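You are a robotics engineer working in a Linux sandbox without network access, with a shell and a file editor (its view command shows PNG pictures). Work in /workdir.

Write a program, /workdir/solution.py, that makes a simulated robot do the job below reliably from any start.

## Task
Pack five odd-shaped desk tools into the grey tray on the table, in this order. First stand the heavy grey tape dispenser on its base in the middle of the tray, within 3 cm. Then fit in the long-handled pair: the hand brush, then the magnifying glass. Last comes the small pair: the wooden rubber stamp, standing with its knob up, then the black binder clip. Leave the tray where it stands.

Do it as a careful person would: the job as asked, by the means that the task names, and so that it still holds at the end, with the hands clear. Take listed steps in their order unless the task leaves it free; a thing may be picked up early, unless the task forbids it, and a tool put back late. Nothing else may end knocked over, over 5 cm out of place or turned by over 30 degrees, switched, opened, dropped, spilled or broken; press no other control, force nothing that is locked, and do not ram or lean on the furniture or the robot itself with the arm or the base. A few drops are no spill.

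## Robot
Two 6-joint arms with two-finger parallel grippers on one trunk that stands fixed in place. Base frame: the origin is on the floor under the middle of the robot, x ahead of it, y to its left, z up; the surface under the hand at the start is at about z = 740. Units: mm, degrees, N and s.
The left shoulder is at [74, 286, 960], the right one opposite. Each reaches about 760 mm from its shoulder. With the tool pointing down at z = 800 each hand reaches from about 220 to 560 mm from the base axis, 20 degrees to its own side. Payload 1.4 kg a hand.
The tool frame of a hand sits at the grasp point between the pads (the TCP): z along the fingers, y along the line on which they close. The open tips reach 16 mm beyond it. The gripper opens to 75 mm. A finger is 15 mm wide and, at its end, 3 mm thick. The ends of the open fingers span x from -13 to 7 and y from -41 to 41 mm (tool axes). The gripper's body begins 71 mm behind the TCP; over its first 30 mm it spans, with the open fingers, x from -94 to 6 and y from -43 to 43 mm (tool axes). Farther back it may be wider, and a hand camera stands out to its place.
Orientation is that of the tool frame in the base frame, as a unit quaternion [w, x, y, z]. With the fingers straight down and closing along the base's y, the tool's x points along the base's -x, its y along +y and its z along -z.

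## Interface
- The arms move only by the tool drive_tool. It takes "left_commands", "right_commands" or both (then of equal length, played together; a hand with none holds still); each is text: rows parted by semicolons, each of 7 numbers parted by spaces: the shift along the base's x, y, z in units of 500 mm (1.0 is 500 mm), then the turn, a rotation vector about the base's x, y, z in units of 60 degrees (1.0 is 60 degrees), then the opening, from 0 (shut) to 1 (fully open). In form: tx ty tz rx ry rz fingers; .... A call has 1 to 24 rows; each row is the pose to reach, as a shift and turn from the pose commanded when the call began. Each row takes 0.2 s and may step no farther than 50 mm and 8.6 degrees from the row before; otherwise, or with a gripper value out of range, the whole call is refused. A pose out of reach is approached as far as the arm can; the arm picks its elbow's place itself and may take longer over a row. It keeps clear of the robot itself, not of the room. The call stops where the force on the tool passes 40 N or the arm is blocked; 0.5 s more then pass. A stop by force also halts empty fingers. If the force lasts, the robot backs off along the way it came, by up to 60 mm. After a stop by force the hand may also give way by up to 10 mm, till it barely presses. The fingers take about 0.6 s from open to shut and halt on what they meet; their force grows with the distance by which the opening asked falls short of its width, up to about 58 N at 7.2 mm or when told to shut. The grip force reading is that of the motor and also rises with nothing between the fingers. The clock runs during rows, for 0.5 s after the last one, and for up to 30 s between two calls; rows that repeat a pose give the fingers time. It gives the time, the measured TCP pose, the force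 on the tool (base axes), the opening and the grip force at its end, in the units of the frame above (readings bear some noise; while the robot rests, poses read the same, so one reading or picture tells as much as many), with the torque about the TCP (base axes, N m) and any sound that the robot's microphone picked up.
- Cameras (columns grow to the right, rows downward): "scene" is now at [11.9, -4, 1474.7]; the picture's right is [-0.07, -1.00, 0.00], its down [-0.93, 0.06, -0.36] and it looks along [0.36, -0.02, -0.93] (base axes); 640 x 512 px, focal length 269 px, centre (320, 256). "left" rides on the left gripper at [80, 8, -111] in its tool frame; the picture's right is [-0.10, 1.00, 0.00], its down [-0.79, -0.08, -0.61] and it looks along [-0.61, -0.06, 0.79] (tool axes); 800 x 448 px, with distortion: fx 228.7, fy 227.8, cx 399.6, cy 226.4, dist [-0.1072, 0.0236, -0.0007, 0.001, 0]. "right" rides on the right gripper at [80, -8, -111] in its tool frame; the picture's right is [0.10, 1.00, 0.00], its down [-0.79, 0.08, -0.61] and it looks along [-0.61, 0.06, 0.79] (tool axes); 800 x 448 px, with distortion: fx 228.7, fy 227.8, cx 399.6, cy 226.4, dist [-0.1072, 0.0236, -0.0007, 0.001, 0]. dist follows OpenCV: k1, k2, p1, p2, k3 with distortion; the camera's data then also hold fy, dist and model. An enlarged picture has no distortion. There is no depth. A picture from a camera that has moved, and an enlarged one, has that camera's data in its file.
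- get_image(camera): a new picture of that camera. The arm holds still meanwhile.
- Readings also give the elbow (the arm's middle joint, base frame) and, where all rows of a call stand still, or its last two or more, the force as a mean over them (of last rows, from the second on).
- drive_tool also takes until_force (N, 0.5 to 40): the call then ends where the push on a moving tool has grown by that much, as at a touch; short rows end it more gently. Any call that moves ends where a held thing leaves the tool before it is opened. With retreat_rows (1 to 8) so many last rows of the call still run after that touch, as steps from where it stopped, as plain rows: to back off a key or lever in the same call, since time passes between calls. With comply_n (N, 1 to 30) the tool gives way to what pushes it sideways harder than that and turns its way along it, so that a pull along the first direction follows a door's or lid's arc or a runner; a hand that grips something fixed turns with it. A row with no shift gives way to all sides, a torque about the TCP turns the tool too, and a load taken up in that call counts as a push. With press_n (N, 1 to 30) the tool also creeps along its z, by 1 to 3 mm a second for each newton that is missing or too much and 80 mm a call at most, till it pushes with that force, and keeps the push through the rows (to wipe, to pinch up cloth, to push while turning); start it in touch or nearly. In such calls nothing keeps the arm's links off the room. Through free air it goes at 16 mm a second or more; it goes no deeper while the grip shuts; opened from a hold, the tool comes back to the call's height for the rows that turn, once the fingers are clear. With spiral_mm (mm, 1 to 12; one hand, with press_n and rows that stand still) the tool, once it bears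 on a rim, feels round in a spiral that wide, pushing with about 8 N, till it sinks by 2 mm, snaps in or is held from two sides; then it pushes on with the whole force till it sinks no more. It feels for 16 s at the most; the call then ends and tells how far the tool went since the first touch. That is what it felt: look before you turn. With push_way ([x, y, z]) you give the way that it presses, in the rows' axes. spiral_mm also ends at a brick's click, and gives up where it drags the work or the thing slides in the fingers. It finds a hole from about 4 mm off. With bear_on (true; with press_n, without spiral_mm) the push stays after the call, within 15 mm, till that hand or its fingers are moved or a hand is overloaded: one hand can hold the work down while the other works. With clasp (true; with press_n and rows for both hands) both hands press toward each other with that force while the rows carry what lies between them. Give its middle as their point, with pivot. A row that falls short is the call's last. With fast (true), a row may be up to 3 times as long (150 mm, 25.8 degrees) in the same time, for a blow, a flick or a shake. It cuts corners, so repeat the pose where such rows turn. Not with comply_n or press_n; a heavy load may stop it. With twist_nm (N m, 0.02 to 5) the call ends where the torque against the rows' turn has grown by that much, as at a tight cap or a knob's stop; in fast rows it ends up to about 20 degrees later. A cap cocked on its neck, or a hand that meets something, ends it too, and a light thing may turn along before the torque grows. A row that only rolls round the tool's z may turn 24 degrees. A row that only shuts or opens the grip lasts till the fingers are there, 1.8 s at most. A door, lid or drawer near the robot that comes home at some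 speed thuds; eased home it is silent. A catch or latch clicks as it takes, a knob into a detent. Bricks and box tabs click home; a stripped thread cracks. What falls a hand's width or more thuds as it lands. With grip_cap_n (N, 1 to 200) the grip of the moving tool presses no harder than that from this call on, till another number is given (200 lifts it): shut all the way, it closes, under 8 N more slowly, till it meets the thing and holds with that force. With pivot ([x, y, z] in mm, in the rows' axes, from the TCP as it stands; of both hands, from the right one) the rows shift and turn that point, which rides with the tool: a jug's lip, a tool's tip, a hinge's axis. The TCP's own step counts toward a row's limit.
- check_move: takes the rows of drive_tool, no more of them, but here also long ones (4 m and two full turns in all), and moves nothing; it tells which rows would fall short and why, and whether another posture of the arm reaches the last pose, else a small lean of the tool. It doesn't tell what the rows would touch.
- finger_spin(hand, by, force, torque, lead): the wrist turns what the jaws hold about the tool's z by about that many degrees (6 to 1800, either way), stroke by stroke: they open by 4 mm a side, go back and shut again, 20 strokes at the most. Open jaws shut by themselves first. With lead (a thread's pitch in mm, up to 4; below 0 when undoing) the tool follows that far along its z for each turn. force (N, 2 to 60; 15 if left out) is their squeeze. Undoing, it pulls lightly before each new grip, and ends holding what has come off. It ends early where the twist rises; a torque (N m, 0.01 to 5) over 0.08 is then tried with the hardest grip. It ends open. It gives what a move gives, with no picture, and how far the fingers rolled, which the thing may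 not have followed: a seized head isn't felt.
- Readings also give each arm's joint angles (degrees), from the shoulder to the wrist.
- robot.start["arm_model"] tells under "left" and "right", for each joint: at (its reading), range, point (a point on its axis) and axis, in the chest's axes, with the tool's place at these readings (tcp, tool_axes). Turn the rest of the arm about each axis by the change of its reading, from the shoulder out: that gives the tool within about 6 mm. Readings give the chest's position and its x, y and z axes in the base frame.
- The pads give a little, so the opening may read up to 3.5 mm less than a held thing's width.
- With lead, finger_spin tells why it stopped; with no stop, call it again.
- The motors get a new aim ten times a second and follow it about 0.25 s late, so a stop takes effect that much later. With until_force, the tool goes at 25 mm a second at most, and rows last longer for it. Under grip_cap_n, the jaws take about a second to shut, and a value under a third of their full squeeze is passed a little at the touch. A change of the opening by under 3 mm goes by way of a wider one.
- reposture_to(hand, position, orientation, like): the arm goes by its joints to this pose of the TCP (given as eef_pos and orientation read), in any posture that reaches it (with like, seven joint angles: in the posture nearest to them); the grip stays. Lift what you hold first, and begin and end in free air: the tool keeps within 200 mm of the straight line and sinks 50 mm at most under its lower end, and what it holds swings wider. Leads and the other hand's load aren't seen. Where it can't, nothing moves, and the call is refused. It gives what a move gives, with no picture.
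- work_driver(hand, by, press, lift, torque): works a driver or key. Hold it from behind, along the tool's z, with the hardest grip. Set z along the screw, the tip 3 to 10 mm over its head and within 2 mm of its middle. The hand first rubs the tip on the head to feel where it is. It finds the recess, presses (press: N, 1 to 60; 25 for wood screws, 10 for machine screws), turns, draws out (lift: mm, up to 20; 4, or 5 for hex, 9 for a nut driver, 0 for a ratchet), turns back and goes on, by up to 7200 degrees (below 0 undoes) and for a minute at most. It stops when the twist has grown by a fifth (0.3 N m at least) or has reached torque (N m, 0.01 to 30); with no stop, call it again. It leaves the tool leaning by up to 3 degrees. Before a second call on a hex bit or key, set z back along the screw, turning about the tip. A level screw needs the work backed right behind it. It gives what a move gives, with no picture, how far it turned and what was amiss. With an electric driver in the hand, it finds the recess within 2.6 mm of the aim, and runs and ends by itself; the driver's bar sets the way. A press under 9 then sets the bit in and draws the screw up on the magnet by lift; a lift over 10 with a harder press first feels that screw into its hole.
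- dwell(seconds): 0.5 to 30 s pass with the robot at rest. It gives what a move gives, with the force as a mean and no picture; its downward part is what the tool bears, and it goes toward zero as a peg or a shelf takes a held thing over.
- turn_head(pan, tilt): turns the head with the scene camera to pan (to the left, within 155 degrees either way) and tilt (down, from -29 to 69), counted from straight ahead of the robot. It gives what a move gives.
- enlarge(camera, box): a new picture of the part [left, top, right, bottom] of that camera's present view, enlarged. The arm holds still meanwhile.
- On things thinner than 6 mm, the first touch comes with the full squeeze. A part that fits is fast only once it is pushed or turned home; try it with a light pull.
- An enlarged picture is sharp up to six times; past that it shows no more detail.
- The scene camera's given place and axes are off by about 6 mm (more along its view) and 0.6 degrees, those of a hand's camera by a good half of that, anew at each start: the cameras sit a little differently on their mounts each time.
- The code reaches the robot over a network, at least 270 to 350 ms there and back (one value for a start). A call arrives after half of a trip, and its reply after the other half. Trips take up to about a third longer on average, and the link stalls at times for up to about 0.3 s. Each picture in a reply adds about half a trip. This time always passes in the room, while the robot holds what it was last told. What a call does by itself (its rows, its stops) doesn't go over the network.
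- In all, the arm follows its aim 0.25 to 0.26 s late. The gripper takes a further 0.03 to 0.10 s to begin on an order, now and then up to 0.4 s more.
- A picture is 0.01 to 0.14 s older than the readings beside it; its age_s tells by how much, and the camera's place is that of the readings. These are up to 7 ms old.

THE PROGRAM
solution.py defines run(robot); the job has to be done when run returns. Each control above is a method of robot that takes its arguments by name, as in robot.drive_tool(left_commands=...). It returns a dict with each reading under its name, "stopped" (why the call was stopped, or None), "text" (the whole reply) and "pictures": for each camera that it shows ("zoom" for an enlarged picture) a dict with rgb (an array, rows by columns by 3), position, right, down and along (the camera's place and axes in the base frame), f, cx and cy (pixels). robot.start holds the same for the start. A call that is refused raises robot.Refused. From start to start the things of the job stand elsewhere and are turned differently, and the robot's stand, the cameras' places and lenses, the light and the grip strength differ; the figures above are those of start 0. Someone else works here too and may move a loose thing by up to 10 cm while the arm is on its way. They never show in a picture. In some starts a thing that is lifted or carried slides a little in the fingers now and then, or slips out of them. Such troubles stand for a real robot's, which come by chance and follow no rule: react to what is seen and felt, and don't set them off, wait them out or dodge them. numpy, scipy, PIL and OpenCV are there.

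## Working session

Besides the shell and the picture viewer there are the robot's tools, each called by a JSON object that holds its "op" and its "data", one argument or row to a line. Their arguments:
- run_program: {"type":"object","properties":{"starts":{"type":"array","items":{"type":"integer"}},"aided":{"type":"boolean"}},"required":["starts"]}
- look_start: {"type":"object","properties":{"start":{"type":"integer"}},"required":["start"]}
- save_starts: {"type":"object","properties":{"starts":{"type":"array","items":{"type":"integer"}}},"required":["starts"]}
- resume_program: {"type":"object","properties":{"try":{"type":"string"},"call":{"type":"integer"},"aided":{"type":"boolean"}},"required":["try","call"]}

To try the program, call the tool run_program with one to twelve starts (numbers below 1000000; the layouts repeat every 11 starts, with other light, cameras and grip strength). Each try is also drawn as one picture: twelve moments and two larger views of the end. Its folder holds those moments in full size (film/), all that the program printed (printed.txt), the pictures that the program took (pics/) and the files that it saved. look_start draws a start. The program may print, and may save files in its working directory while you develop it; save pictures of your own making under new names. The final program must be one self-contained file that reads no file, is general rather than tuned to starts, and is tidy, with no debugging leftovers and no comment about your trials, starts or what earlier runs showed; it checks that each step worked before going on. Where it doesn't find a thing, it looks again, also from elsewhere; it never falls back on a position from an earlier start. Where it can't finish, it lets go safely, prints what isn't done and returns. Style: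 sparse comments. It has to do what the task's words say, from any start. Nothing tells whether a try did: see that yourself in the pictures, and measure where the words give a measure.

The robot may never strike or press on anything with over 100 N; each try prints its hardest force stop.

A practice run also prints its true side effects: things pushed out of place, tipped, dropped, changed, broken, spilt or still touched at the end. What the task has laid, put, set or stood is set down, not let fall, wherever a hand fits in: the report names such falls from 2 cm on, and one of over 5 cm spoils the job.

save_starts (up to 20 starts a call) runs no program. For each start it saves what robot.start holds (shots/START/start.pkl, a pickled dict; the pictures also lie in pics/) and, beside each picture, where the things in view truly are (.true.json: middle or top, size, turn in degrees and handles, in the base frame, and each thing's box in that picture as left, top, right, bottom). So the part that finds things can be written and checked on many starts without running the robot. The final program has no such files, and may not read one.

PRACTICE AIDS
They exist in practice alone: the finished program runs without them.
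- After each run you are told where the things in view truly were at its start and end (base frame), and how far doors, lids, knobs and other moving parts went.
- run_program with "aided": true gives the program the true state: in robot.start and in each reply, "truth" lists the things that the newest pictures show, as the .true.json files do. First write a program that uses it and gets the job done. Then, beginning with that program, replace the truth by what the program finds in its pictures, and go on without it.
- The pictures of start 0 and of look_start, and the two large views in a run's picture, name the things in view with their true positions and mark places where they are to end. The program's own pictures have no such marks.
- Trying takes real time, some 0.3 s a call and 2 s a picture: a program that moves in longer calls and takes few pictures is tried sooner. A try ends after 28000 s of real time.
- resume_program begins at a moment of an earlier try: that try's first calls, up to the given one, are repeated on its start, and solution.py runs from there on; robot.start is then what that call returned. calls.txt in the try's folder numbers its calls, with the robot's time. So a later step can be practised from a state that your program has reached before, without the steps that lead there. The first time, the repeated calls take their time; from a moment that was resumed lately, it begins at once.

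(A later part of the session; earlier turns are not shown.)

```bash
cd /workdir && ls && wc -l src/*.py && cat build.py dev_tail.py
```

```text
ba.py
baf.py
baf2.py
build.py
core.py
dev_base.py
dev_tail.py
geom_old.py
kin.py
models_dev.py
mount.pkl
par.json
pics
runs
shots
show.py
solution.py
src
st.pkl
start0
t1.py
t10.py
t2.py
t3.py
t4.py
t5.py
t6.py
t7.py
t8.py
t9.py
truth.py
v
view_old.py
  208 src/10_geom.py
  100 src/20_shapes.py
   56 src/25_tools.py
  259 src/30_view.py
   55 src/40_find.py
  146 src/50_arm.py
  148 src/60_world.py
  154 src/70_plan.py
  147 src/80_job.py
 1273 total
import glob,sys
src=''.join(open(f).read() for f in sorted(glob.glob('/workdir/src/*.py')))
if __name__=='__main__':
    if 'final' in sys.argv: src=''.join(l for l in src.splitlines(True) if '# DEV' not in l)
    else: src+=open('/workdir/dev_tail.py').read()
    open('/workdir/solution.py','w').write(src)


import pickle, time
np.set_printoptions(precision=1, suppress=True, linewidth=200)
SPY = None
NAMES = ('letter tray', 'tape dispenser', 'hand brush', 'magnifying glass', 'rubber stamp', 'binder clip')

class Spy:
    def __init__(s, robot):
        global SPY
        SPY = s; s.r = robot; s.start = robot.start; s.Refused = robot.Refused; s.truth = {}; s.n = 0; s.t = 0; s.k = 0; s.t0 = time.time(); s.lines = []
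        s.see(robot.start)
    def see(s, r):
        s.t = r.get('t', s.t)
        for t in r.get('truth', []):
            if 'centre' in t and t['name'] in NAMES: s.truth[t['name']] = t
    def __getattr__(s, name):
        def call(**kw):
            r = getattr(s.r, name)(**kw); s.n += 1; s.see(r)
            if r.get('stopped'): log('STOPPED', r['stopped'])
            for line in r['text'].splitlines():
                if 'sound' in line or 'heard' in line: log('SOUND', line)
            return r
        return call
    def finish(s):
        log('end; real', time.time() - s.t0, 'cpu', time.process_time())

def log(*a):
    line = f'[{SPY.n if SPY else 0} {SPY.t if SPY else 0:.0f}s] ' + ' '.join(f'{x:.2f}' if isinstance(x, (float, np.floating)) else str(x).replace('np.float64', '') for x in a)
    if SPY: open('log.txt', 'a').write(line + '\n')
    else: print(line)

def describe(p):
    return f'(c{p.cost:.1f} p{p.pose[:3, 3]} yaw{wrap(heading(p.pose[:3, 1]) - 90):.0f} lean{slant(-p.pose[:3, 2]):.0f} roll{90 - slant(p.pose[:3, 1]):.0f} open{p.opening:.0f} tilt{p.tilt})'

def check(world, tool):
    if not tool.body: return 'NONE'
    p = inv(world.tray.pose) @ tool.body.pose
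    out = f'{p[:3, 3]} yaw {heading(p[:3, 0]):.0f} tilt {slant(p[:3, 2]):.0f}'
    if SPY and tool.name in SPY.truth and 'letter tray' in SPY.truth:
        t, y = SPY.truth[tool.name], SPY.truth['letter tray']
        q = apply(inv(frame((*y['centre'][:2], TABLE), (0, 0, y['yaw'] + 90))), t['centre'])
        out += f" | true {q} yaw {t['yaw'] - y['yaw'] - 90:.0f} tilt {t.get('tilt')}"
    return out

def sketch(view, bodies):
    if not SPY: return
    im = (np.clip(view.rgb / np.percentile(view.rgb, 99), 0, 1) ** .7 * 255).astype(np.uint8)
    for o in outlines([view], bodies):
        for (u, v), k in zip(o.pixel, o.support()):
            cv2.circle(im, (int(u * 16), int(v * 16)), 10, (int(255 * (1 - min(1, k * 1.6))), int(255 * min(1, k * 1.6)), 0), -1, cv2.LINE_AA, 4)
    cv2.putText(im, str(SPY.n), (5, 25), 0, .9, (255, 0, 255), 2)
    cv2.imwrite(f'o{SPY.n:03d}.jpg', im[..., ::-1], [cv2.IMWRITE_JPEG_QUALITY, 88])
    pickle.dump(dict(pose=view.pose, f=view.f, centre=view.centre, n=SPY.n, poses=[(len(b.shape.corners), b.pose) for b in bodies], truth=dict(SPY.truth)), open(f'o{SPY.n:03d}.pkl', 'wb'))
```

```bash
cd /workdir && cat src/10_geom.py src/20_shapes.py src/25_tools.py
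```

```text
import copy
from collections import namedtuple

import cv2
import numpy as np
from scipy.ndimage import median_filter
from scipy.spatial import ConvexHull
from scipy.spatial.transform import Rotation

TABLE = 740.0
UP = np.array([0.0, 0.0, 1.0])
GREY, DARK, WOOD, TAPE, HAIR, WIRE, BULK = range(7)


# ---------------------------------------------------------------- geometry

def unit(v):
    return v / np.maximum(np.linalg.norm(v, axis=-1, keepdims=True), 1e-9)


def frame(shift=(0, 0, 0), turn=(0, 0, 0)):
    """4x4 pose, or a stack of them, from a shift in mm and a rotation vector in degrees."""
    shift, turn = np.broadcast_arrays(np.array(shift, float), np.array(turn, float))
    pose = np.zeros((*shift.shape[:-1], 4, 4))
    pose[..., :3, :3] = Rotation.from_rotvec(turn.copy(), degrees=True).as_matrix()
    pose[..., :3, 3], pose[..., 3, 3] = shift, 1
    return pose


def about(pivot, shift=(0, 0, 0), turn=(0, 0, 0)):
    return frame(np.add(pivot, shift), turn) @ frame(np.negative(pivot))


def inv(pose):
    return np.linalg.inv(pose)


def apply(pose, points):
    """Points carried by a pose, or by each of a stack of poses."""
    shift = pose[:3, 3] if pose.ndim == 2 else pose[..., None, :3, 3]
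    return np.asarray(points) @ np.swapaxes(pose[..., :3, :3], -1, -2) + shift


def turn_of(pose):
    return Rotation.from_matrix(pose[..., :3, :3]).as_rotvec(degrees=True)


def slant(v):
    return np.degrees(np.arccos(np.clip(v[..., 2], -1, 1)))


def heading(v):
    return np.degrees(np.arctan2(v[..., 1], v[..., 0]))


def wrap(angle):
    return (angle + 180) % 360 - 180


def ramp(value, low, high):
    return np.clip((value - low) / (high - low), 0, 1)


def sieved(points, size):
    """One point for each cube of that size."""
    return points[np.unique(np.floor(points / size).astype(int) @ (1, 2000, 4000000), return_index=True)[1]]


def thinned(weight, count):
    """About count indices, spread in proportion to weight."""
    total = np.cumsum(weight)
    return np.searchsorted(total, (np.arange(count) + 0.5) / count * total[-1])


# ---------------------------------------------------------------- shapes

def bar(rows, bevel=0.0):
    """Rings of a bar along x from rows (x, y0, y1, z0, z1)."""
    rings = []
    for x, y0, y1, z0, z1 in rows:
        b = min(bevel, 0.4 * abs(y1 - y0), 0.4 * abs(z1 - z0))
        ring = [(y0, z0), (y1, z0), (y1, z1), (y0, z1)]
        if bevel:
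            ring = [(y0 + b, z0), (y1 - b, z0), (y1, z0 + b), (y1, z1 - b),
                    (y1 - b, z1), (y0 + b, z1), (y0, z1 - b), (y0, z0 + b)]
        rings.append([(x, y, z) for y, z in ring])
    return np.array(rings, float)


def box(x0, x1, y0, y1, z0, z1):
    return bar([(x0, y0, y1, z0, z1), (x1, y0, y1, z0, z1)])


def turned(profile, axis, centre, squash=1.0, sides=20):
    """Rings of a body of revolution from rows (place on the axis, radius)."""
    a = np.arange(sides) * 2 * np.pi / sides
    rings = np.array([np.c_[np.full(sides, s), r * np.cos(a), squash * r * np.sin(a)] for s, r in profile])
    return np.roll(rings, axis, axis=2) + centre


def mirrored(rings, axis=1):
    return rings * np.where(np.arange(3) == axis, -1, 1)


def skin(rings):
    """Outward-facing triangles over a stack of rings; capped unless it closes on itself."""
    k, m = rings.shape[:2]
    index = np.arange(k * m).reshape(k, m)
    closed = np.allclose(rings[0], rings[-1])
    if closed:
        index[-1] = index[0]
    a, d = index[:-1], index[1:]
    b, c = np.roll(a, -1, 1), np.roll(d, -1, 1)
    faces = [np.stack(f, -1).reshape(-1, 3) for f in ((a, b, c), (a, c, d))]
    if not closed:
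        fan = np.array([(0, i, i + 1) for i in range(1, m - 1)])
        faces += [index[0][fan[:, ::-1]], index[-1][fan]]
    faces = np.vstack(faces)
    volume = np.linalg.det(rings.reshape(-1, 3)[faces]).sum()
    return faces if volume > 0 else faces[:, ::-1]


class Shape:
    """A rigid model: triangles, points along its edges and points on its surface."""

    def __init__(self, parts, spacing=3.0):
        starts = np.cumsum([0] + [r.size // 3 for _, r in parts])
        faces = [skin(r) + s for (_, r), s in zip(parts, starts)]
        part = np.concatenate([np.full(len(f), i) for i, f in enumerate(faces)])
        stuff = np.array([m for m, _ in parts])[part]
        self.corners = np.vstack([r.reshape(-1, 3) for _, r in parts])
        self.faces = np.vstack(faces)
        self.triangles = tri = self.corners[self.faces]
        cross = np.cross(tri[:, 1] - tri[:, 0], tri[:, 2] - tri[:, 0])
        normal = unit(cross)
        hulls = [ConvexHull(r.reshape(-1, 3)).equations for _, r in parts]
        solid = [not np.allclose(r[0], r[-1]) for _, r in parts]

        owner = {(f[i], f[i - 2]): n for n, f in enumerate(self.faces.tolist()) for i in range(3)}
        rows = []
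        for (a, b), one in owner.items():
            two = owner[b, a]
            if a < b and normal[one] @ normal[two] < 0.9995 and stuff[one] != BULK:
                n = max(1, round(np.linalg.norm(self.corners[b] - self.corners[a]) / spacing))
                rows += [(a, b, one, two, n, i) for i in range(n)]
        a, b, one, two, n, i = np.array(rows, int).reshape(-1, 6).T
        step = (self.corners[b] - self.corners[a]) / n[:, None]
        point = self.corners[a] + step * (i + 0.5)[:, None]
        keep = np.ones(len(a), bool)
        for k, hull in enumerate(hulls):
            for p, q in ((one, two), (two, one)):
                inside = ((point + 0.5 * normal[p] - 0.3 * normal[q]) @ hull[:, :3].T + hull[:, 3] < 0).all(1)
                keep &= ~(inside & solid[k] & (part[one] != k) & (stuff[one] == parts[k][0]))
        self.edge, self.step, self.edge_stuff = point[keep], step[keep], stuff[one][keep]
        self.sides = np.stack([normal[one], normal[two]])[:, keep]
        self.sharp = (self.sides[0] * self.sides[1]).sum(1) < 0.6

        self.areas = np.linalg.norm(cross, axis=1) / 2
        self.surface, pick = self.scatter(spacing)
        self.normal, self.stuff = normal[pick], stuff[pick]
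        self.cloud = sieved(self.scatter(1.5)[0], 2)
        self.low, self.high = self.corners.min(0), self.corners.max(0)
        self.middle = (self.low + self.high) / 2
        self.radius = np.linalg.norm(self.high - self.low) / 2
        self.sketches = {}

    def scatter(self, spacing):
        """Points all over the surface and the triangles they lie on."""
        rng = np.random.default_rng(0)
        pick = rng.choice(len(self.areas), int(self.areas.sum() / spacing ** 2), p=self.areas / self.areas.sum())
        return (rng.dirichlet(np.ones(3), len(pick))[:, :, None] * self.triangles[pick]).sum(1), pick

    def hides(self, eye, points, margin=2.0):
        """Which points lie behind this shape, seen from eye (all in the shape's frame)."""
        a, b, c = (self.triangles - eye).transpose(1, 0, 2)
        volume = (a * np.cross(b, c)).sum(1)
        front = volume < 0
        a, b, c = a[front], b[front], c[front]
        rays = (points - eye).astype(np.float32)
        u, v, w = (rays @ np.cross(p, q).T.astype(np.float32) for p, q in ((a, b), (b, c), (c, a)))
        short = (1 - margin / np.linalg.norm(rays, axis=1))[:, None]
        return ((u <= 0) & (v <= 0) & (w <= 0) & ((u + v + w) * short < volume[front])).any(1)

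    def outline(self, eye):
        """Indices of the edge points seen from eye, and whether each is on a silhouette."""
        facing = ((eye - self.edge) * self.sides).sum(2) > 0
        rim = facing[0] != facing[1]
        seen = np.flatnonzero(rim | (facing[0] & self.sharp))
        seen = seen[~self.hides(eye, self.edge[seen])]
        return seen, rim[seen]

    def sketch(self, eye):
        """A few edge points (with their directions) and tinted points (with their materials) seen from about eye."""
        key = tuple(np.round(4 * unit(eye - self.middle)))
        if key not in self.sketches:
            eye = self.middle + unit(np.array(key)) * 700
            seen, rim = self.outline(eye)
            weight = np.linalg.norm(np.cross(self.step[seen], unit(eye)), axis=1) * TRUST[self.edge_stuff[seen]]
            edges = seen[thinned(weight * np.where(rim, 1, 0.5), 48)]
            spots = self.tinted(eye, 12)
            self.sketches[key] = self.edge[edges], self.step[edges], self.surface[spots], self.stuff[spots]
        return self.sketches[key]

    def tinted(self, eye, count):
        """Indices of surface points seen from eye whose material has a telling colour."""
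        facing = (unit(eye - self.surface) * self.normal).sum(1)
        spots = np.flatnonzero(np.isin(self.stuff, (DARK, WOOD, TAPE, HAIR)) & (facing > 0.4))[:10 * count]
        return spots[~self.hides(eye, self.surface[spots])][:count]


# ---------------------------------------------------------------- the things (mm; origin on the floor under the middle)

def tray_shape():
    """Long axis along x, the open end at -x."""
    length, width, height, wall = 172, 127.2, 63.7, 2.2
    posts = [-length] + [-128.1 + 24.3 * i + side for i in range(12) for side in (-6.3, 6.3)] + [length]
    side = [box(-length, length, width - wall, width, *z) for z in ((0, 15.5), (49.9, height))]
    side += [box(a, b, width - wall, width, 15.5, 49.9) for a, b in zip(posts[::2], posts[1::2])]
    side.append(box(-length, wall - length, 97.2, width - wall, 8, height))
    side[-1][:, 0, 1] = 101
    parts = side + [mirrored(s) for s in side]
    parts += [box(a, b, wall - width, width - wall, 0, top) for a, b, top in
              ((length - wall, length, height), (-length, wall - length, 8), (wall - length, length - wall, 3))]
    for rings in parts:
        rings[..., :2] *= 1 - 4.1 * (1 - rings[..., 2:] / height) / np.array([length, width])
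    return Shape([(GREY, rings) for rings in parts], 5)


def dispenser_shape():
    """The cutter at -x."""
    tops = [(-73.3, 48), (-71, 55.5), (-62, 55.5), (-54, 43.4), (-45, 32.4), (-33, 30.4), (0, 36), (20, 44.6),
            (36, 49.8), (58, 39), (70, 28.8), (73.8, 16.5)]
    wall = bar([(x, 17.4, 28.3, 0, z) for x, z in tops], 1.5)
    hub = turned([(9.8, 16.4), (23, 16.4)], 1, (27, 0, 38.6))
    return Shape([(GREY, wall), (GREY, mirrored(wall)), (GREY, box(-74.5, -58.4, -17.4, 17.4, 0, 53)),
                  (GREY, box(-58.4, 76, -17.4, 17.4, 0, 10)), (DARK, hub), (DARK, mirrored(hub)),
                  (TAPE, turned([(-9.8, 33.2), (9.8, 33.2)], 1, (27, 0, 38.6), sides=28)),
                  (TAPE, bar([(-66, -9.8, 9.8, 55.9, 56.1), (21.4, -9.8, 9.8, 71.1, 71.3)]))])


def brush_shape():
    """On its bristles, the head at +x."""
    head = bar([(x, -w, w, 51, 60.5) for x, w in ((-20.6, 16.2), (105, 16.2), (138.2, 12.5))], 2.5)
    handle = bar([(x, -w, w, z0, z1) for x, w, z0, z1 in (
        (-140.5, 4.8, 65, 69), (-132, 9.8, 59.5, 73.8), (-100, 10, 54.4, 73.7), (-60, 10.5, 51.4, 70.3),
        (-18, 10.7, 52, 66.3), (6, 9.1, 52, 65.8))], 3.5)
    bristles = np.array([[(x, -25, 0), (x, 25, 0), (x, 10, 51), (x, -10, 51)] for x in (-11, 131.5)], float)
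    return Shape([(GREY, head), (GREY, handle), (HAIR, bristles)])


def magnifier_shape():
    """The lens at +x."""
    ring = turned([(3, 37.5), (3, 41.5), (12, 41.5), (12, 37.5), (3, 37.5)], 2, (52.5, 0, 0), sides=32)
    lens = turned([(4, 38.5), (10, 38.5)], 2, (52.5, 0, 0), sides=16)
    handle = turned([(-94.7, 3), (-92, 8), (-85, 11.6), (-70, 12.3), (-50, 11.8), (-25, 9), (-5, 7.7), (14, 8.8)],
                    0, (0, 0, 8.6), 0.75, 16)
    return Shape([(DARK, ring), (BULK, lens), (DARK, handle)])


def stamp_shape():
    block = bar([(x, -w, w, 2.5, top) for x, w, top in
                 ((-30.5, 12.7, 14.7), (-28.5, 14.7, 16.7), (28.5, 14.7, 16.7), (30.5, 12.7, 14.7))], 2)
    ball = [(60.1 - 18.3 * np.cos(a), 15.7 * np.sin(a)) for a in np.radians([40, 60, 80, 100, 120, 140, 158, 173])]
    knob = turned([(16.7, 9), (27, 8), (36, 7.5), (44, 9)] + ball, 2, (0, 0, 0))
    return Shape([(WOOD, block), (WOOD, knob), (BULK, box(-28, 28, -13, 13, 0, 2.5))], 2.5)


def clip_shape():
    """The wire handles at +y."""
    section = [(-23.5, 15.3), (-25.4, 1), (-10, 0), (-4.3, 5.5), (-8.3, 14.2)]
    body = np.array([[(x, y, z) for y, z in section] for x in (-15.8, 15.8)])
    path = np.array([(12.5, -4.5, 6), (5.3, 0.5, 5.5), (6.3, 21, 3.4), (3.5, 25, 3)])
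    path = np.vstack([path, mirrored(path, 0)[::-1]])
    side = np.cross(unit(np.gradient(path, axis=0)), UP)
    return Shape([(DARK, body), (WIRE, path[:, None] + np.stack([side, 0 * side + UP, -side, 0 * side - UP], 1))], 2)


def rounded(length, width, radius, z):
    angles = np.radians([quarter + a for quarter in (0, 90, 180, 270) for a in (1, 30, 60, 89)])
    ring = np.c_[np.cos(angles), np.sin(angles)]
    return np.c_[np.sign(ring) * (length - radius, width - radius) + radius * ring, np.full(len(ring), z)]


def crate_shapes():
    """The clear storage box: the glinting lines that show it, and the walls to keep away from."""
    loops = [(133, 92, 15, 2), (172, 118, 30, 152), (156, 102, 18, 163)]
    lines = [np.array([rounded(a + i, b + i, r + i, z + j) for i, j in ((0, 0), (1, 1), (0, 2), (-1, 1), (0, 0))])
             for a, b, r, z in loops]
    walls = np.array([rounded(*row) for row in
                      ((135, 94, 15, 0), (156, 104, 18, 140), (172, 118, 30, 144), (172, 118, 30, 165))])
    latch = box(172, 197, -45, 45, 120, 150)
    return (Shape([(WIRE, rings) for rings in lines], 6),
            Shape([(BULK, walls), (BULK, latch), (BULK, mirrored(latch, 0))], 4))


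def finger_shape(spacing):
    """In the tool's frame, with the pad at y = 0."""
    rows = [(16, -3.5, 0, 2), (3, -17, 0, 3.4), (-17, -35, 0.7, 8.3), (-37, -52, 1.7, 17.5), (-52, -75, 2.9, 23.2),
            (-60, -95, 3.5, 24)]
    blade = np.array([[(back, y0, z), (7.3, y0, z), (7.3, y1, z), (back, y1, z)] for z, back, y0, y1 in rows], float)
    return Shape([(DARK, blade), (BULK, box(-95, 8, -30, 26, -72, -59))], spacing)


TRAY = tray_shape()
CRATE_LINES, CRATE = crate_shapes()
FINGER = finger_shape(2)
PALM = Shape([(BULK, box(-94, 8, -46, 46, -101, -64)), (BULK, box(-76, -12, -32, 32, -220, -101))], 12)
HAND_CAMERA = Shape([(BULK, box(64, 108, -28, 28, -145, -97)), (BULK, box(-12, 64, -15, 15, -150, -115))], 12)


class Tool:
    """A thing to pack: its shape, the other ways it can lie, and where the pads may take it."""

    def __init__(self, name, shape, sure, spots, lying, rolls=(0,), upright=False, span=360):
        self.name, self.shape, self.sure, self.upright = name, shape, sure, upright
        self.body = None
        self.set_down = False
        self.rests = [self.resting(frame(turn=turn)) for turn in [(0, 0, 0)] + lying]
        self.yaws = np.arange(0, span, min(630 / shape.radius, 15))
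        self.points = sieved(shape.cloud, 7)
        grips = []
        for point, axis, depth, cost in spots:
            axis = unit(np.array(axis, float))
            for closing in (axis, -axis):
                base = frame(point)
                normal = unit(np.cross(closing, UP if abs(axis[2]) < 0.9 else (1, 0, 0)))
                base[:3, :3] = np.c_[normal, closing, np.cross(normal, closing)]
                for spin in range(0, 360, 10):
                    for roll in rolls:
                        pose = base @ frame(turn=(0, spin, 0)) @ frame(turn=(roll, 0, 0)) @ frame((2, 0, depth - 16))
                        x, y, z = apply(inv(pose), self.points).T
                        between = (z < 16) & (x < 8) & (x > z - 20)
                        if between.any() and not ((z < -54) & (np.abs(x) < 100) & (np.abs(y) < 50)).any():
                            grips.append((pose, 2 * np.abs(y[between]).max(), cost + (roll / 9) ** 2))
        self.grips, self.widths, self.costs = (np.array(column) for column in zip(*grips))

    def resting(self, turn):
        corners = apply(turn, self.shape.corners)
        return frame((0, 0, -corners[:, 2].min())) @ turn


def level(*headings):
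    return [(np.cos(a), np.sin(a), 0) for a in np.radians(headings)]


def make_tools():
    """In packing order. A spot is (point, closing axis, reach of the tips past it, cost)."""
    across = (0, 1, 0)
    return [
        Tool("tape dispenser", dispenser_shape(), 0.58,
             [((x, 0, 24), across, 18, cost) for x, cost in ((4, 0), (-8, 1), (16, 1))],
             [(90, 0, 0), (-90, 0, 0)], upright=True),
        Tool("hand brush", brush_shape(), 0.48,
             [((25, 0, 55), across, 13, 0), ((25, 0, 55), across, 8, 1), ((-40, 0, 60), across, 14, 1.5)],
             [(96, 0, 0), (-96, 0, 0)], upright=True),
        Tool("magnifying glass", magnifier_shape(), 0.74,
             [((x, 0, 8.6), across, 6.5, cost) for x, cost in ((-6, 0), (-22, 0.7), (-45, 2.5))],
             [], rolls=(0, -8, 8, -16, 16)),
        Tool("rubber stamp", stamp_shape(), 0.68,
             [((0, 0, 60), axis, 13, 0) for axis in level(0, 30, 60, 90, 120, 150)],
             [(91, 0, 0), (0, 103, 0)], upright=True, span=180),
        Tool("binder clip", clip_shape(), 0.70, [((0, -16, 8), (1, 0, 0), 6, 0)],
             [(172, 0, 0), (0, 90, 0)], rolls=(0, -8, 8, -16, 16)),
    ]
```

```bash
cd /workdir && cat src/30_view.py src/40_find.py
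```

```text
# ---------------------------------------------------------------- pictures

TRUST = np.array([1.0, 1.0, 1.0, 1.5, 0.4, 0.5, 0.0])  # how surely each material shows its edges
BINS = 10


class View:
    """A pinhole picture; pose holds the camera's right, down and forward axes and its place."""

    def __init__(self, rgb, pose, f, cx, cy):
        self.rgb, self.pose, self.f = rgb, pose, f
        self.centre = np.array([cx, cy]) - 0.5
        self.size = np.array(rgb.shape[1::-1])
        self.cache = {}

    @classmethod
    def of(cls, picture):
        pose = np.eye(4)
        axes = np.stack([picture[k] for k in ("right", "down", "along")], 1)
        pose[:3, :3] = Rotation.from_matrix(axes).as_matrix()
        pose[:3, 3] = picture["position"]
        return cls(picture["rgb"], pose, picture["f"], picture["cx"], picture["cy"])

    def at(self, pose):
        view = copy.copy(self)
        view.pose = pose
        return view

    @property
    def eye(self):
        return self.pose[:3, 3]

    def project(self, points):
        local = (points - self.eye) @ self.pose[:3, :3]
        depth = np.maximum(local[..., 2], 1.0)
        return self.f * local[..., :2] / depth[..., None] + self.centre, depth

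    def holds(self, pixels, border=3):
        return ((pixels >= border) & (pixels < self.size - border)).all(-1)

    def sample(self, maps, layers, points):
        u, v = np.moveaxis(np.clip(self.project(points)[0] + 0.5, 0, self.size - 1).astype(int), -1, 0)
        return maps[layers, v, u]

    def direction(self, points, steps):
        """For edges through points: their pixels, normals in the picture, bins and lengths in pixels."""
        pixel = self.project(points)[0]
        along = self.project(points + steps)[0] - pixel
        normal = unit(along) @ np.array([[0, 1], [-1, 0]])
        bins = np.round(np.arctan2(normal[:, 1], normal[:, 0]) * BINS / np.pi).astype(int) % BINS
        return pixel, normal, bins, np.linalg.norm(along, axis=1)

    def colours(self, blur):
        """Log brightness, yellowness and redness."""
        r, g, b = np.log(cv2.GaussianBlur(self.rgb.astype(np.float32), (0, 0), blur) + 12).transpose(2, 0, 1)
        return np.dstack([(r + g + b) / 3, (r + g) / 2 - b, r - g])

    def gradients(self):
        """Structure tensor as (energy, cos 2a part, sin 2a part), in units of the grain's energy."""
        if "gradients" not in self.cache:
            image = self.colours(1.0) * np.float32([1, 0.6, 0.4])
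            gx, gy = (cv2.Sobel(image, cv2.CV_32F, *d, scale=1 / 8) for d in ((1, 0), (0, 1)))
            xx, yy, xy = ((p * q).sum(2) for p, q in ((gx, gx), (gy, gy), (gx, gy)))
            tensor = cv2.GaussianBlur(np.dstack([xx + yy, xx - yy, 2 * xy]), (0, 0), 0.7)
            self.cache["gradients"] = tensor / (3 * np.percentile(tensor[::3, ::3, 0], 40) + 0.004 ** 2)
        return self.cache["gradients"]

    def nearness(self, tolerance):
        """For each of BINS directions, how near an edge of that direction is, less the local average."""
        if tolerance not in self.cache:
            energy, cos, sin = self.gradients().transpose(2, 0, 1)
            angle = np.arctan2(sin, cos) / 2
            height = np.minimum(np.sqrt(np.hypot(cos, sin)) * 100, 30000)
            thin = cv2.Canny(*((height * f(angle)).astype(np.int16) for f in (np.cos, np.sin)), 100, 170, L2gradient=True)
            thin = (thin > 0) & (np.hypot(cos, sin) > 0.6 * energy)
            maps = []
            for k in range(BINS):
                edges = thin & (np.cos(2 * (angle - k * np.pi / BINS)) > np.cos(1.7 * np.pi / BINS))
                distance = cv2.distanceTransform((~edges).astype(np.uint8), cv2.DIST_L2, 3)
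                near = np.exp(-0.5 * np.minimum(distance / tolerance, 6) ** 2)
                near -= 0.7 * cv2.blur(near, (int(10 * tolerance) | 1,) * 2)
                near[[0, -1]], near[:, [0, -1]] = 0, 0
                maps.append(near)
            self.cache[tolerance] = np.array(maps)
        return self.cache[tolerance]

    def likeness(self):
        """For each material, how much each pixel looks like it against its surroundings (0 to 1)."""
        if "likeness" not in self.cache:
            image = self.colours(1.2)
            step = max(2, round(7 * self.f / (self.eye[2] - TABLE)))
            ground = median_filter(image[::step, ::step], (15, 15, 1))
            light, yellow, red = (image - cv2.resize(ground, image.shape[1::-1])).transpose(2, 0, 1)
            maps = np.zeros((len(TRUST), *light.shape), np.float32)
            maps[DARK] = ramp(-light, 0.2, 0.7) * ramp(-np.abs(red), -0.35, -0.2)
            maps[WOOD] = ramp(yellow, 0.15, 0.4) * ramp(red, 0.08, 0.2)
            maps[TAPE] = ramp(yellow, 0.12, 0.35) * ramp(-red, -0.35, -0.2)
            maps[HAIR] = ramp(-light, 0.1, 0.5) * ramp(yellow, 0, 0.15)
            maps[:, [0, -1]], maps[:, :, [0, -1]] = 0, 0
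            self.cache["likeness"] = maps
        return self.cache["likeness"]


class Body:
    """A shape at a pose."""

    def __init__(self, shape, pose):
        self.shape, self.pose = shape, pose

    def moved(self, motion):
        return Body(self.shape, motion @ self.pose)

    @property
    def middle(self):
        return apply(self.pose, self.shape.middle)

    def holds(self, point):
        point = apply(inv(self.pose), point)
        return ((point > self.shape.low) & (point < self.shape.high)).all()

    def distance(self, other):
        """How far its farthest corner lies from the same corner of the other."""
        return np.linalg.norm(apply(self.pose, self.shape.corners) - apply(other.pose, self.shape.corners), axis=1).max()

    def hides(self, eye, points):
        back = inv(self.pose)
        eye, points = apply(back, eye), apply(back, points)
        with np.errstate(divide="ignore", invalid="ignore"):
            near, far = np.sort([(c - eye) / (points - eye) for c in (self.shape.low, self.shape.high)], 0)
        hidden = near.max(1) < np.minimum(far.min(1), 1)
        if hidden.any():
            hidden[hidden] = self.shape.hides(eye, points[hidden])
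        return hidden


class Outline:
    """The edge points of some bodies that a view should show."""

    def __init__(self, view, bodies, others=()):
        rows = []
        for n, body in enumerate(bodies):
            shape = body.shape
            seen, rim = shape.outline(apply(inv(body.pose), view.eye))
            point = apply(body.pose, shape.edge[seen])
            keep = view.holds(view.project(point)[0])
            for other in [*bodies, *others]:
                if other is not body and keep.any():
                    keep[keep] = ~other.hides(view.eye, point[keep])
            trust = np.where(rim, 1, 0.5) * TRUST[shape.edge_stuff[seen]]
            rows.append(np.c_[point, shape.step[seen] @ body.pose[:3, :3].T, trust, np.full(len(seen), n)][keep])
        rows = np.vstack(rows)
        self.view, self.point, self.body = view, rows[:, :3], rows[:, 7].astype(int)
        self.pixel, self.normal, self.bin, length = view.direction(self.point, rows[:, 3:6])
        self.scale = view.f / view.project(self.point)[1]
        self.weight = rows[:, 6] * length / self.scale

    def slopes(self):
        """For each point, the world vector whose product with a shift is the move across the edge."""
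        view = self.view
        inward = -(self.normal * (self.pixel - view.centre)).sum(1) / view.f
        return np.c_[self.normal, inward] @ view.pose[:3, :3].T

    def matches(self, reach):
        """Offsets in mm and strengths of the picture's edges across each point."""
        steps = np.linspace(-reach, reach, 2 * int(np.clip(reach * np.median(self.scale), 5, 24)) + 1)
        at = (self.pixel[:, None] + (self.normal * self.scale[:, None])[:, None] * steps[:, None]).astype(np.float32)
        energy, cos, sin = cv2.remap(self.view.gradients(), at[..., 0], at[..., 1], cv2.INTER_LINEAR).transpose(2, 0, 1)
        nx, ny = self.normal.T[..., None]
        across = cos * (nx * nx - ny * ny) + sin * 2 * nx * ny
        height = np.sqrt(np.maximum(energy + across, 0))
        left, mid, right = height[:, :-2], height[:, 1:-1], height[:, 2:]
        peak = (mid > left) & (mid >= right)
        offset = steps[1:-1] + (steps[1] - steps[0]) * peak * (right - left) / (2 * (2 * mid - left - right) + 1e-9)
        aligned = np.clip(across / (energy + 1e-9), 0, 1) ** 4
        return offset, peak * (aligned * np.sqrt(energy) / (np.sqrt(energy) + 2))[:, 1:-1]

    def support(self):
        """Per point, how well an edge of the picture runs through it (0 to 1)."""
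        offset, strength = self.matches(4.0)
        tolerance = np.hypot(1.0, 0.7 / self.scale)[:, None]
        return (strength * np.exp(-0.5 * (offset / tolerance) ** 2)).max(1)


def outlines(views, bodies, others=()):
    return [line for line in (Outline(view, bodies, others) for view in views) if len(line.point) > 5]


def support(views, bodies, others=(), least=1.0):
    """The share of the bodies' outline that the pictures bear out, and the outline's length."""
    lines = outlines(views, bodies, others)
    length = sum(line.weight.sum() for line in lines)
    return sum(line.weight @ line.support() for line in lines) / max(length, least), length


def refine(views, bodies, pivot, sigma, others=(), widths=(5, 2.5, 1.2), start=None, own=None):
    """Lay bodies on the pictures' edges by a common motion (shift, turn about pivot) of spread sigma and,
    with own, by one more motion each. Gives the common motion and the bodies moved by their own."""
    spreads = np.concatenate([sigma, *(own or [])])
    prior = np.diag(1 / np.square(np.maximum(spreads, 1e-3)))
    state = np.zeros(len(spreads))
    if start is not None:
        state[:6] = start

    def adjusted():
        if own is None:
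            return bodies
        return [b.moved(about(b.middle, *s.reshape(2, 3))) for b, s in zip(bodies, state[6:].reshape(-1, 6))]

    for width in widths:
        moved = [b.moved(about(pivot, state[:3], state[3:6])) for b in adjusted()]
        terms = []
        for line in outlines(views, moved, others):
            slope = line.slopes()
            blocks = [np.c_[slope, np.radians(np.cross(line.point - pivot - state[:3], slope))]]
            for n, body in enumerate(moved if own else []):
                blocks.append(np.c_[slope, np.radians(np.cross(line.point - body.middle, slope))] * (line.body == n)[:, None])
            terms.append((np.hstack(blocks), line.weight, *line.matches(2.5 * width + 1)))
        change = np.zeros(len(state))
        for spread in np.geomspace(width, width / 2, 6):
            info, pull = prior.copy(), -prior @ state
            for jacobian, weight, offset, strength in terms:
                share = strength ** 2 * np.exp(-0.5 * ((offset - (jacobian @ change)[:, None]) / spread) ** 2)
                share *= (weight / (share.sum(1) + 0.08))[:, None] / (12 * max(spread, 0.8) ** 2)
                info += (jacobian.T * share.sum(1)) @ jacobian
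                pull += jacobian.T @ (share * offset).sum(1)
            change = np.linalg.solve(info, pull)
        state += change
    return state[:6], adjusted()


def align(views, bodies, pivot, sigma, others=(), tries=4):
    """Like refine, but from far off: scatter guesses, then refine the best. Gives the motion and its support."""
    sigma, rng = np.maximum(sigma, 1e-3), np.random.default_rng(0)
    lines = outlines(views, bodies, others)
    if not lines:
        return np.zeros(6), 0.0
    picks = [thinned(line.weight, 300 // len(lines)) for line in lines]
    guesses = rng.normal(size=(3000, 6)) * sigma * rng.uniform(0.4, 1.4, (3000, 1))
    for tolerance, scatter in ((6.0, 0.3), (4.0, 0.15), (3.0, 0.08), (2.5, 0)):
        turns = Rotation.from_rotvec(guesses[:, 3:], degrees=True).as_matrix()
        score = -0.004 * np.square(guesses / sigma).sum(1)
        for line, pick in zip(lines, picks):
            points = (line.point[pick] - pivot) @ turns.transpose(0, 2, 1) + pivot + guesses[:, None, :3]
            near = line.view.nearness(max(2, round(tolerance * np.median(line.scale))))
            score += line.view.sample(near, line.bin[pick], points).mean(1) / len(lines)
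        guesses = guesses[np.argsort(-score)]
        if scatter:
            guesses = np.repeat(guesses[:60], 25, 0) + rng.normal(size=(1500, 6)) * sigma * scatter
    lever = np.r_[np.ones(3), np.full(3, np.radians(np.linalg.norm(lines[0].point - pivot, axis=1).mean()))]
    results = []
    while len(guesses) and len(results) < tries:
        state = refine(views, bodies, pivot, sigma, others, (3, 1.8, 1.2), guesses[0] if results else None)[0]
        moved = [b.moved(about(pivot, state[:3], state[3:])) for b in bodies]
        results.append((state, support(views, moved, others)[0]))
        if len(results) > 1:
            guesses = guesses[np.linalg.norm((guesses - guesses[0]) * lever, axis=1) > 8]
    return max(results, key=lambda r: r[1] - 0.001 * np.square(r[0] / sigma).sum())


# ---------------------------------------------------------------- searching

AREA = np.array([[200.0, -600.0], [680.0, 600.0]])  # what the arms can get at
ON_TABLE = np.array([5, 5, 0.5, 0.3, 0.3, 6])


def tint(views, body, others=()):
    """How well the colours in the pictures agree with the body's materials."""
    values = [np.zeros(0)]
    for view in views:
        spots = body.shape.tinted(apply(inv(body.pose), view.eye), 80)
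        points = apply(body.pose, body.shape.surface[spots])
        keep = view.holds(view.project(points)[0])
        for other in others:
            keep &= ~other.hides(view.eye, points)
        values.append(view.sample(view.likeness(), body.shape.stuff[spots], points)[keep])
    values = np.concatenate(values)
    return values.sum() / max(len(values), 5)


def candidates(views, shape, rest, yaws, area=AREA, count=6, cell=120, step=6):
    """The likeliest poses of a shape that lies as rest, from trying it all over the area."""
    offsets = np.arange(step / 2, cell, step) - cell / 2
    shifts = np.stack(np.meshgrid(offsets, offsets, [0]), -1).reshape(-1, 1, 3)
    maps = [np.concatenate([view.nearness(max(2, round(4 * view.f / (view.eye[2] - TABLE)))), view.likeness()])
            for view in views]
    found = []
    for x in np.arange(area[0][0] + cell / 2, area[1][0] + cell / 2, cell):
        for y in np.arange(area[0][1] + cell / 2, area[1][1] + cell / 2, cell):
            rim = (x, y, TABLE) + np.sign(shifts[[0, len(offsets) - 1, -1, -len(offsets)], 0]) * cell / 2
            near = [i for i, view in enumerate(views)
                    if view.holds(view.project(rim)[0], -shape.radius * view.f / 1000).any()]
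            for yaw in yaws if near else ():
                pose = frame((x, y, TABLE), (0, 0, yaw)) @ rest
                edges, steps, spots, stuff = shape.sketch(apply(inv(pose), views[near[0]].eye))
                points = apply(pose, np.vstack([edges, spots]))
                weight = np.r_[np.full(len(edges), 1 / len(edges)), np.full(len(spots), 0.3 / max(len(spots), 1))]
                score = 0
                for i in near:
                    bins = views[i].direction(points[:len(edges)], steps @ pose[:3, :3].T)[2]
                    score = score + views[i].sample(maps[i], np.r_[bins, BINS + stuff], points + shifts) @ weight
                found.append((score.max(), frame(shifts[score.argmax(), 0]) @ pose))
    best = []
    for _, pose in sorted(found, key=lambda f: -f[0]):
        if len(best) < count and all(Body(shape, pose).distance(b) > 25 for b in best):
            best.append(Body(shape, pose))
    return best


def settle(views, body, others=(), sigma=ON_TABLE, widths=(5, 2.5, 1.2)):
    """The body, moved onto the edges in the pictures."""
    state = refine(views, [body], body.middle, sigma, others, widths)[0]
    return body.moved(about(body.middle, state[:3], state[3:]))
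```

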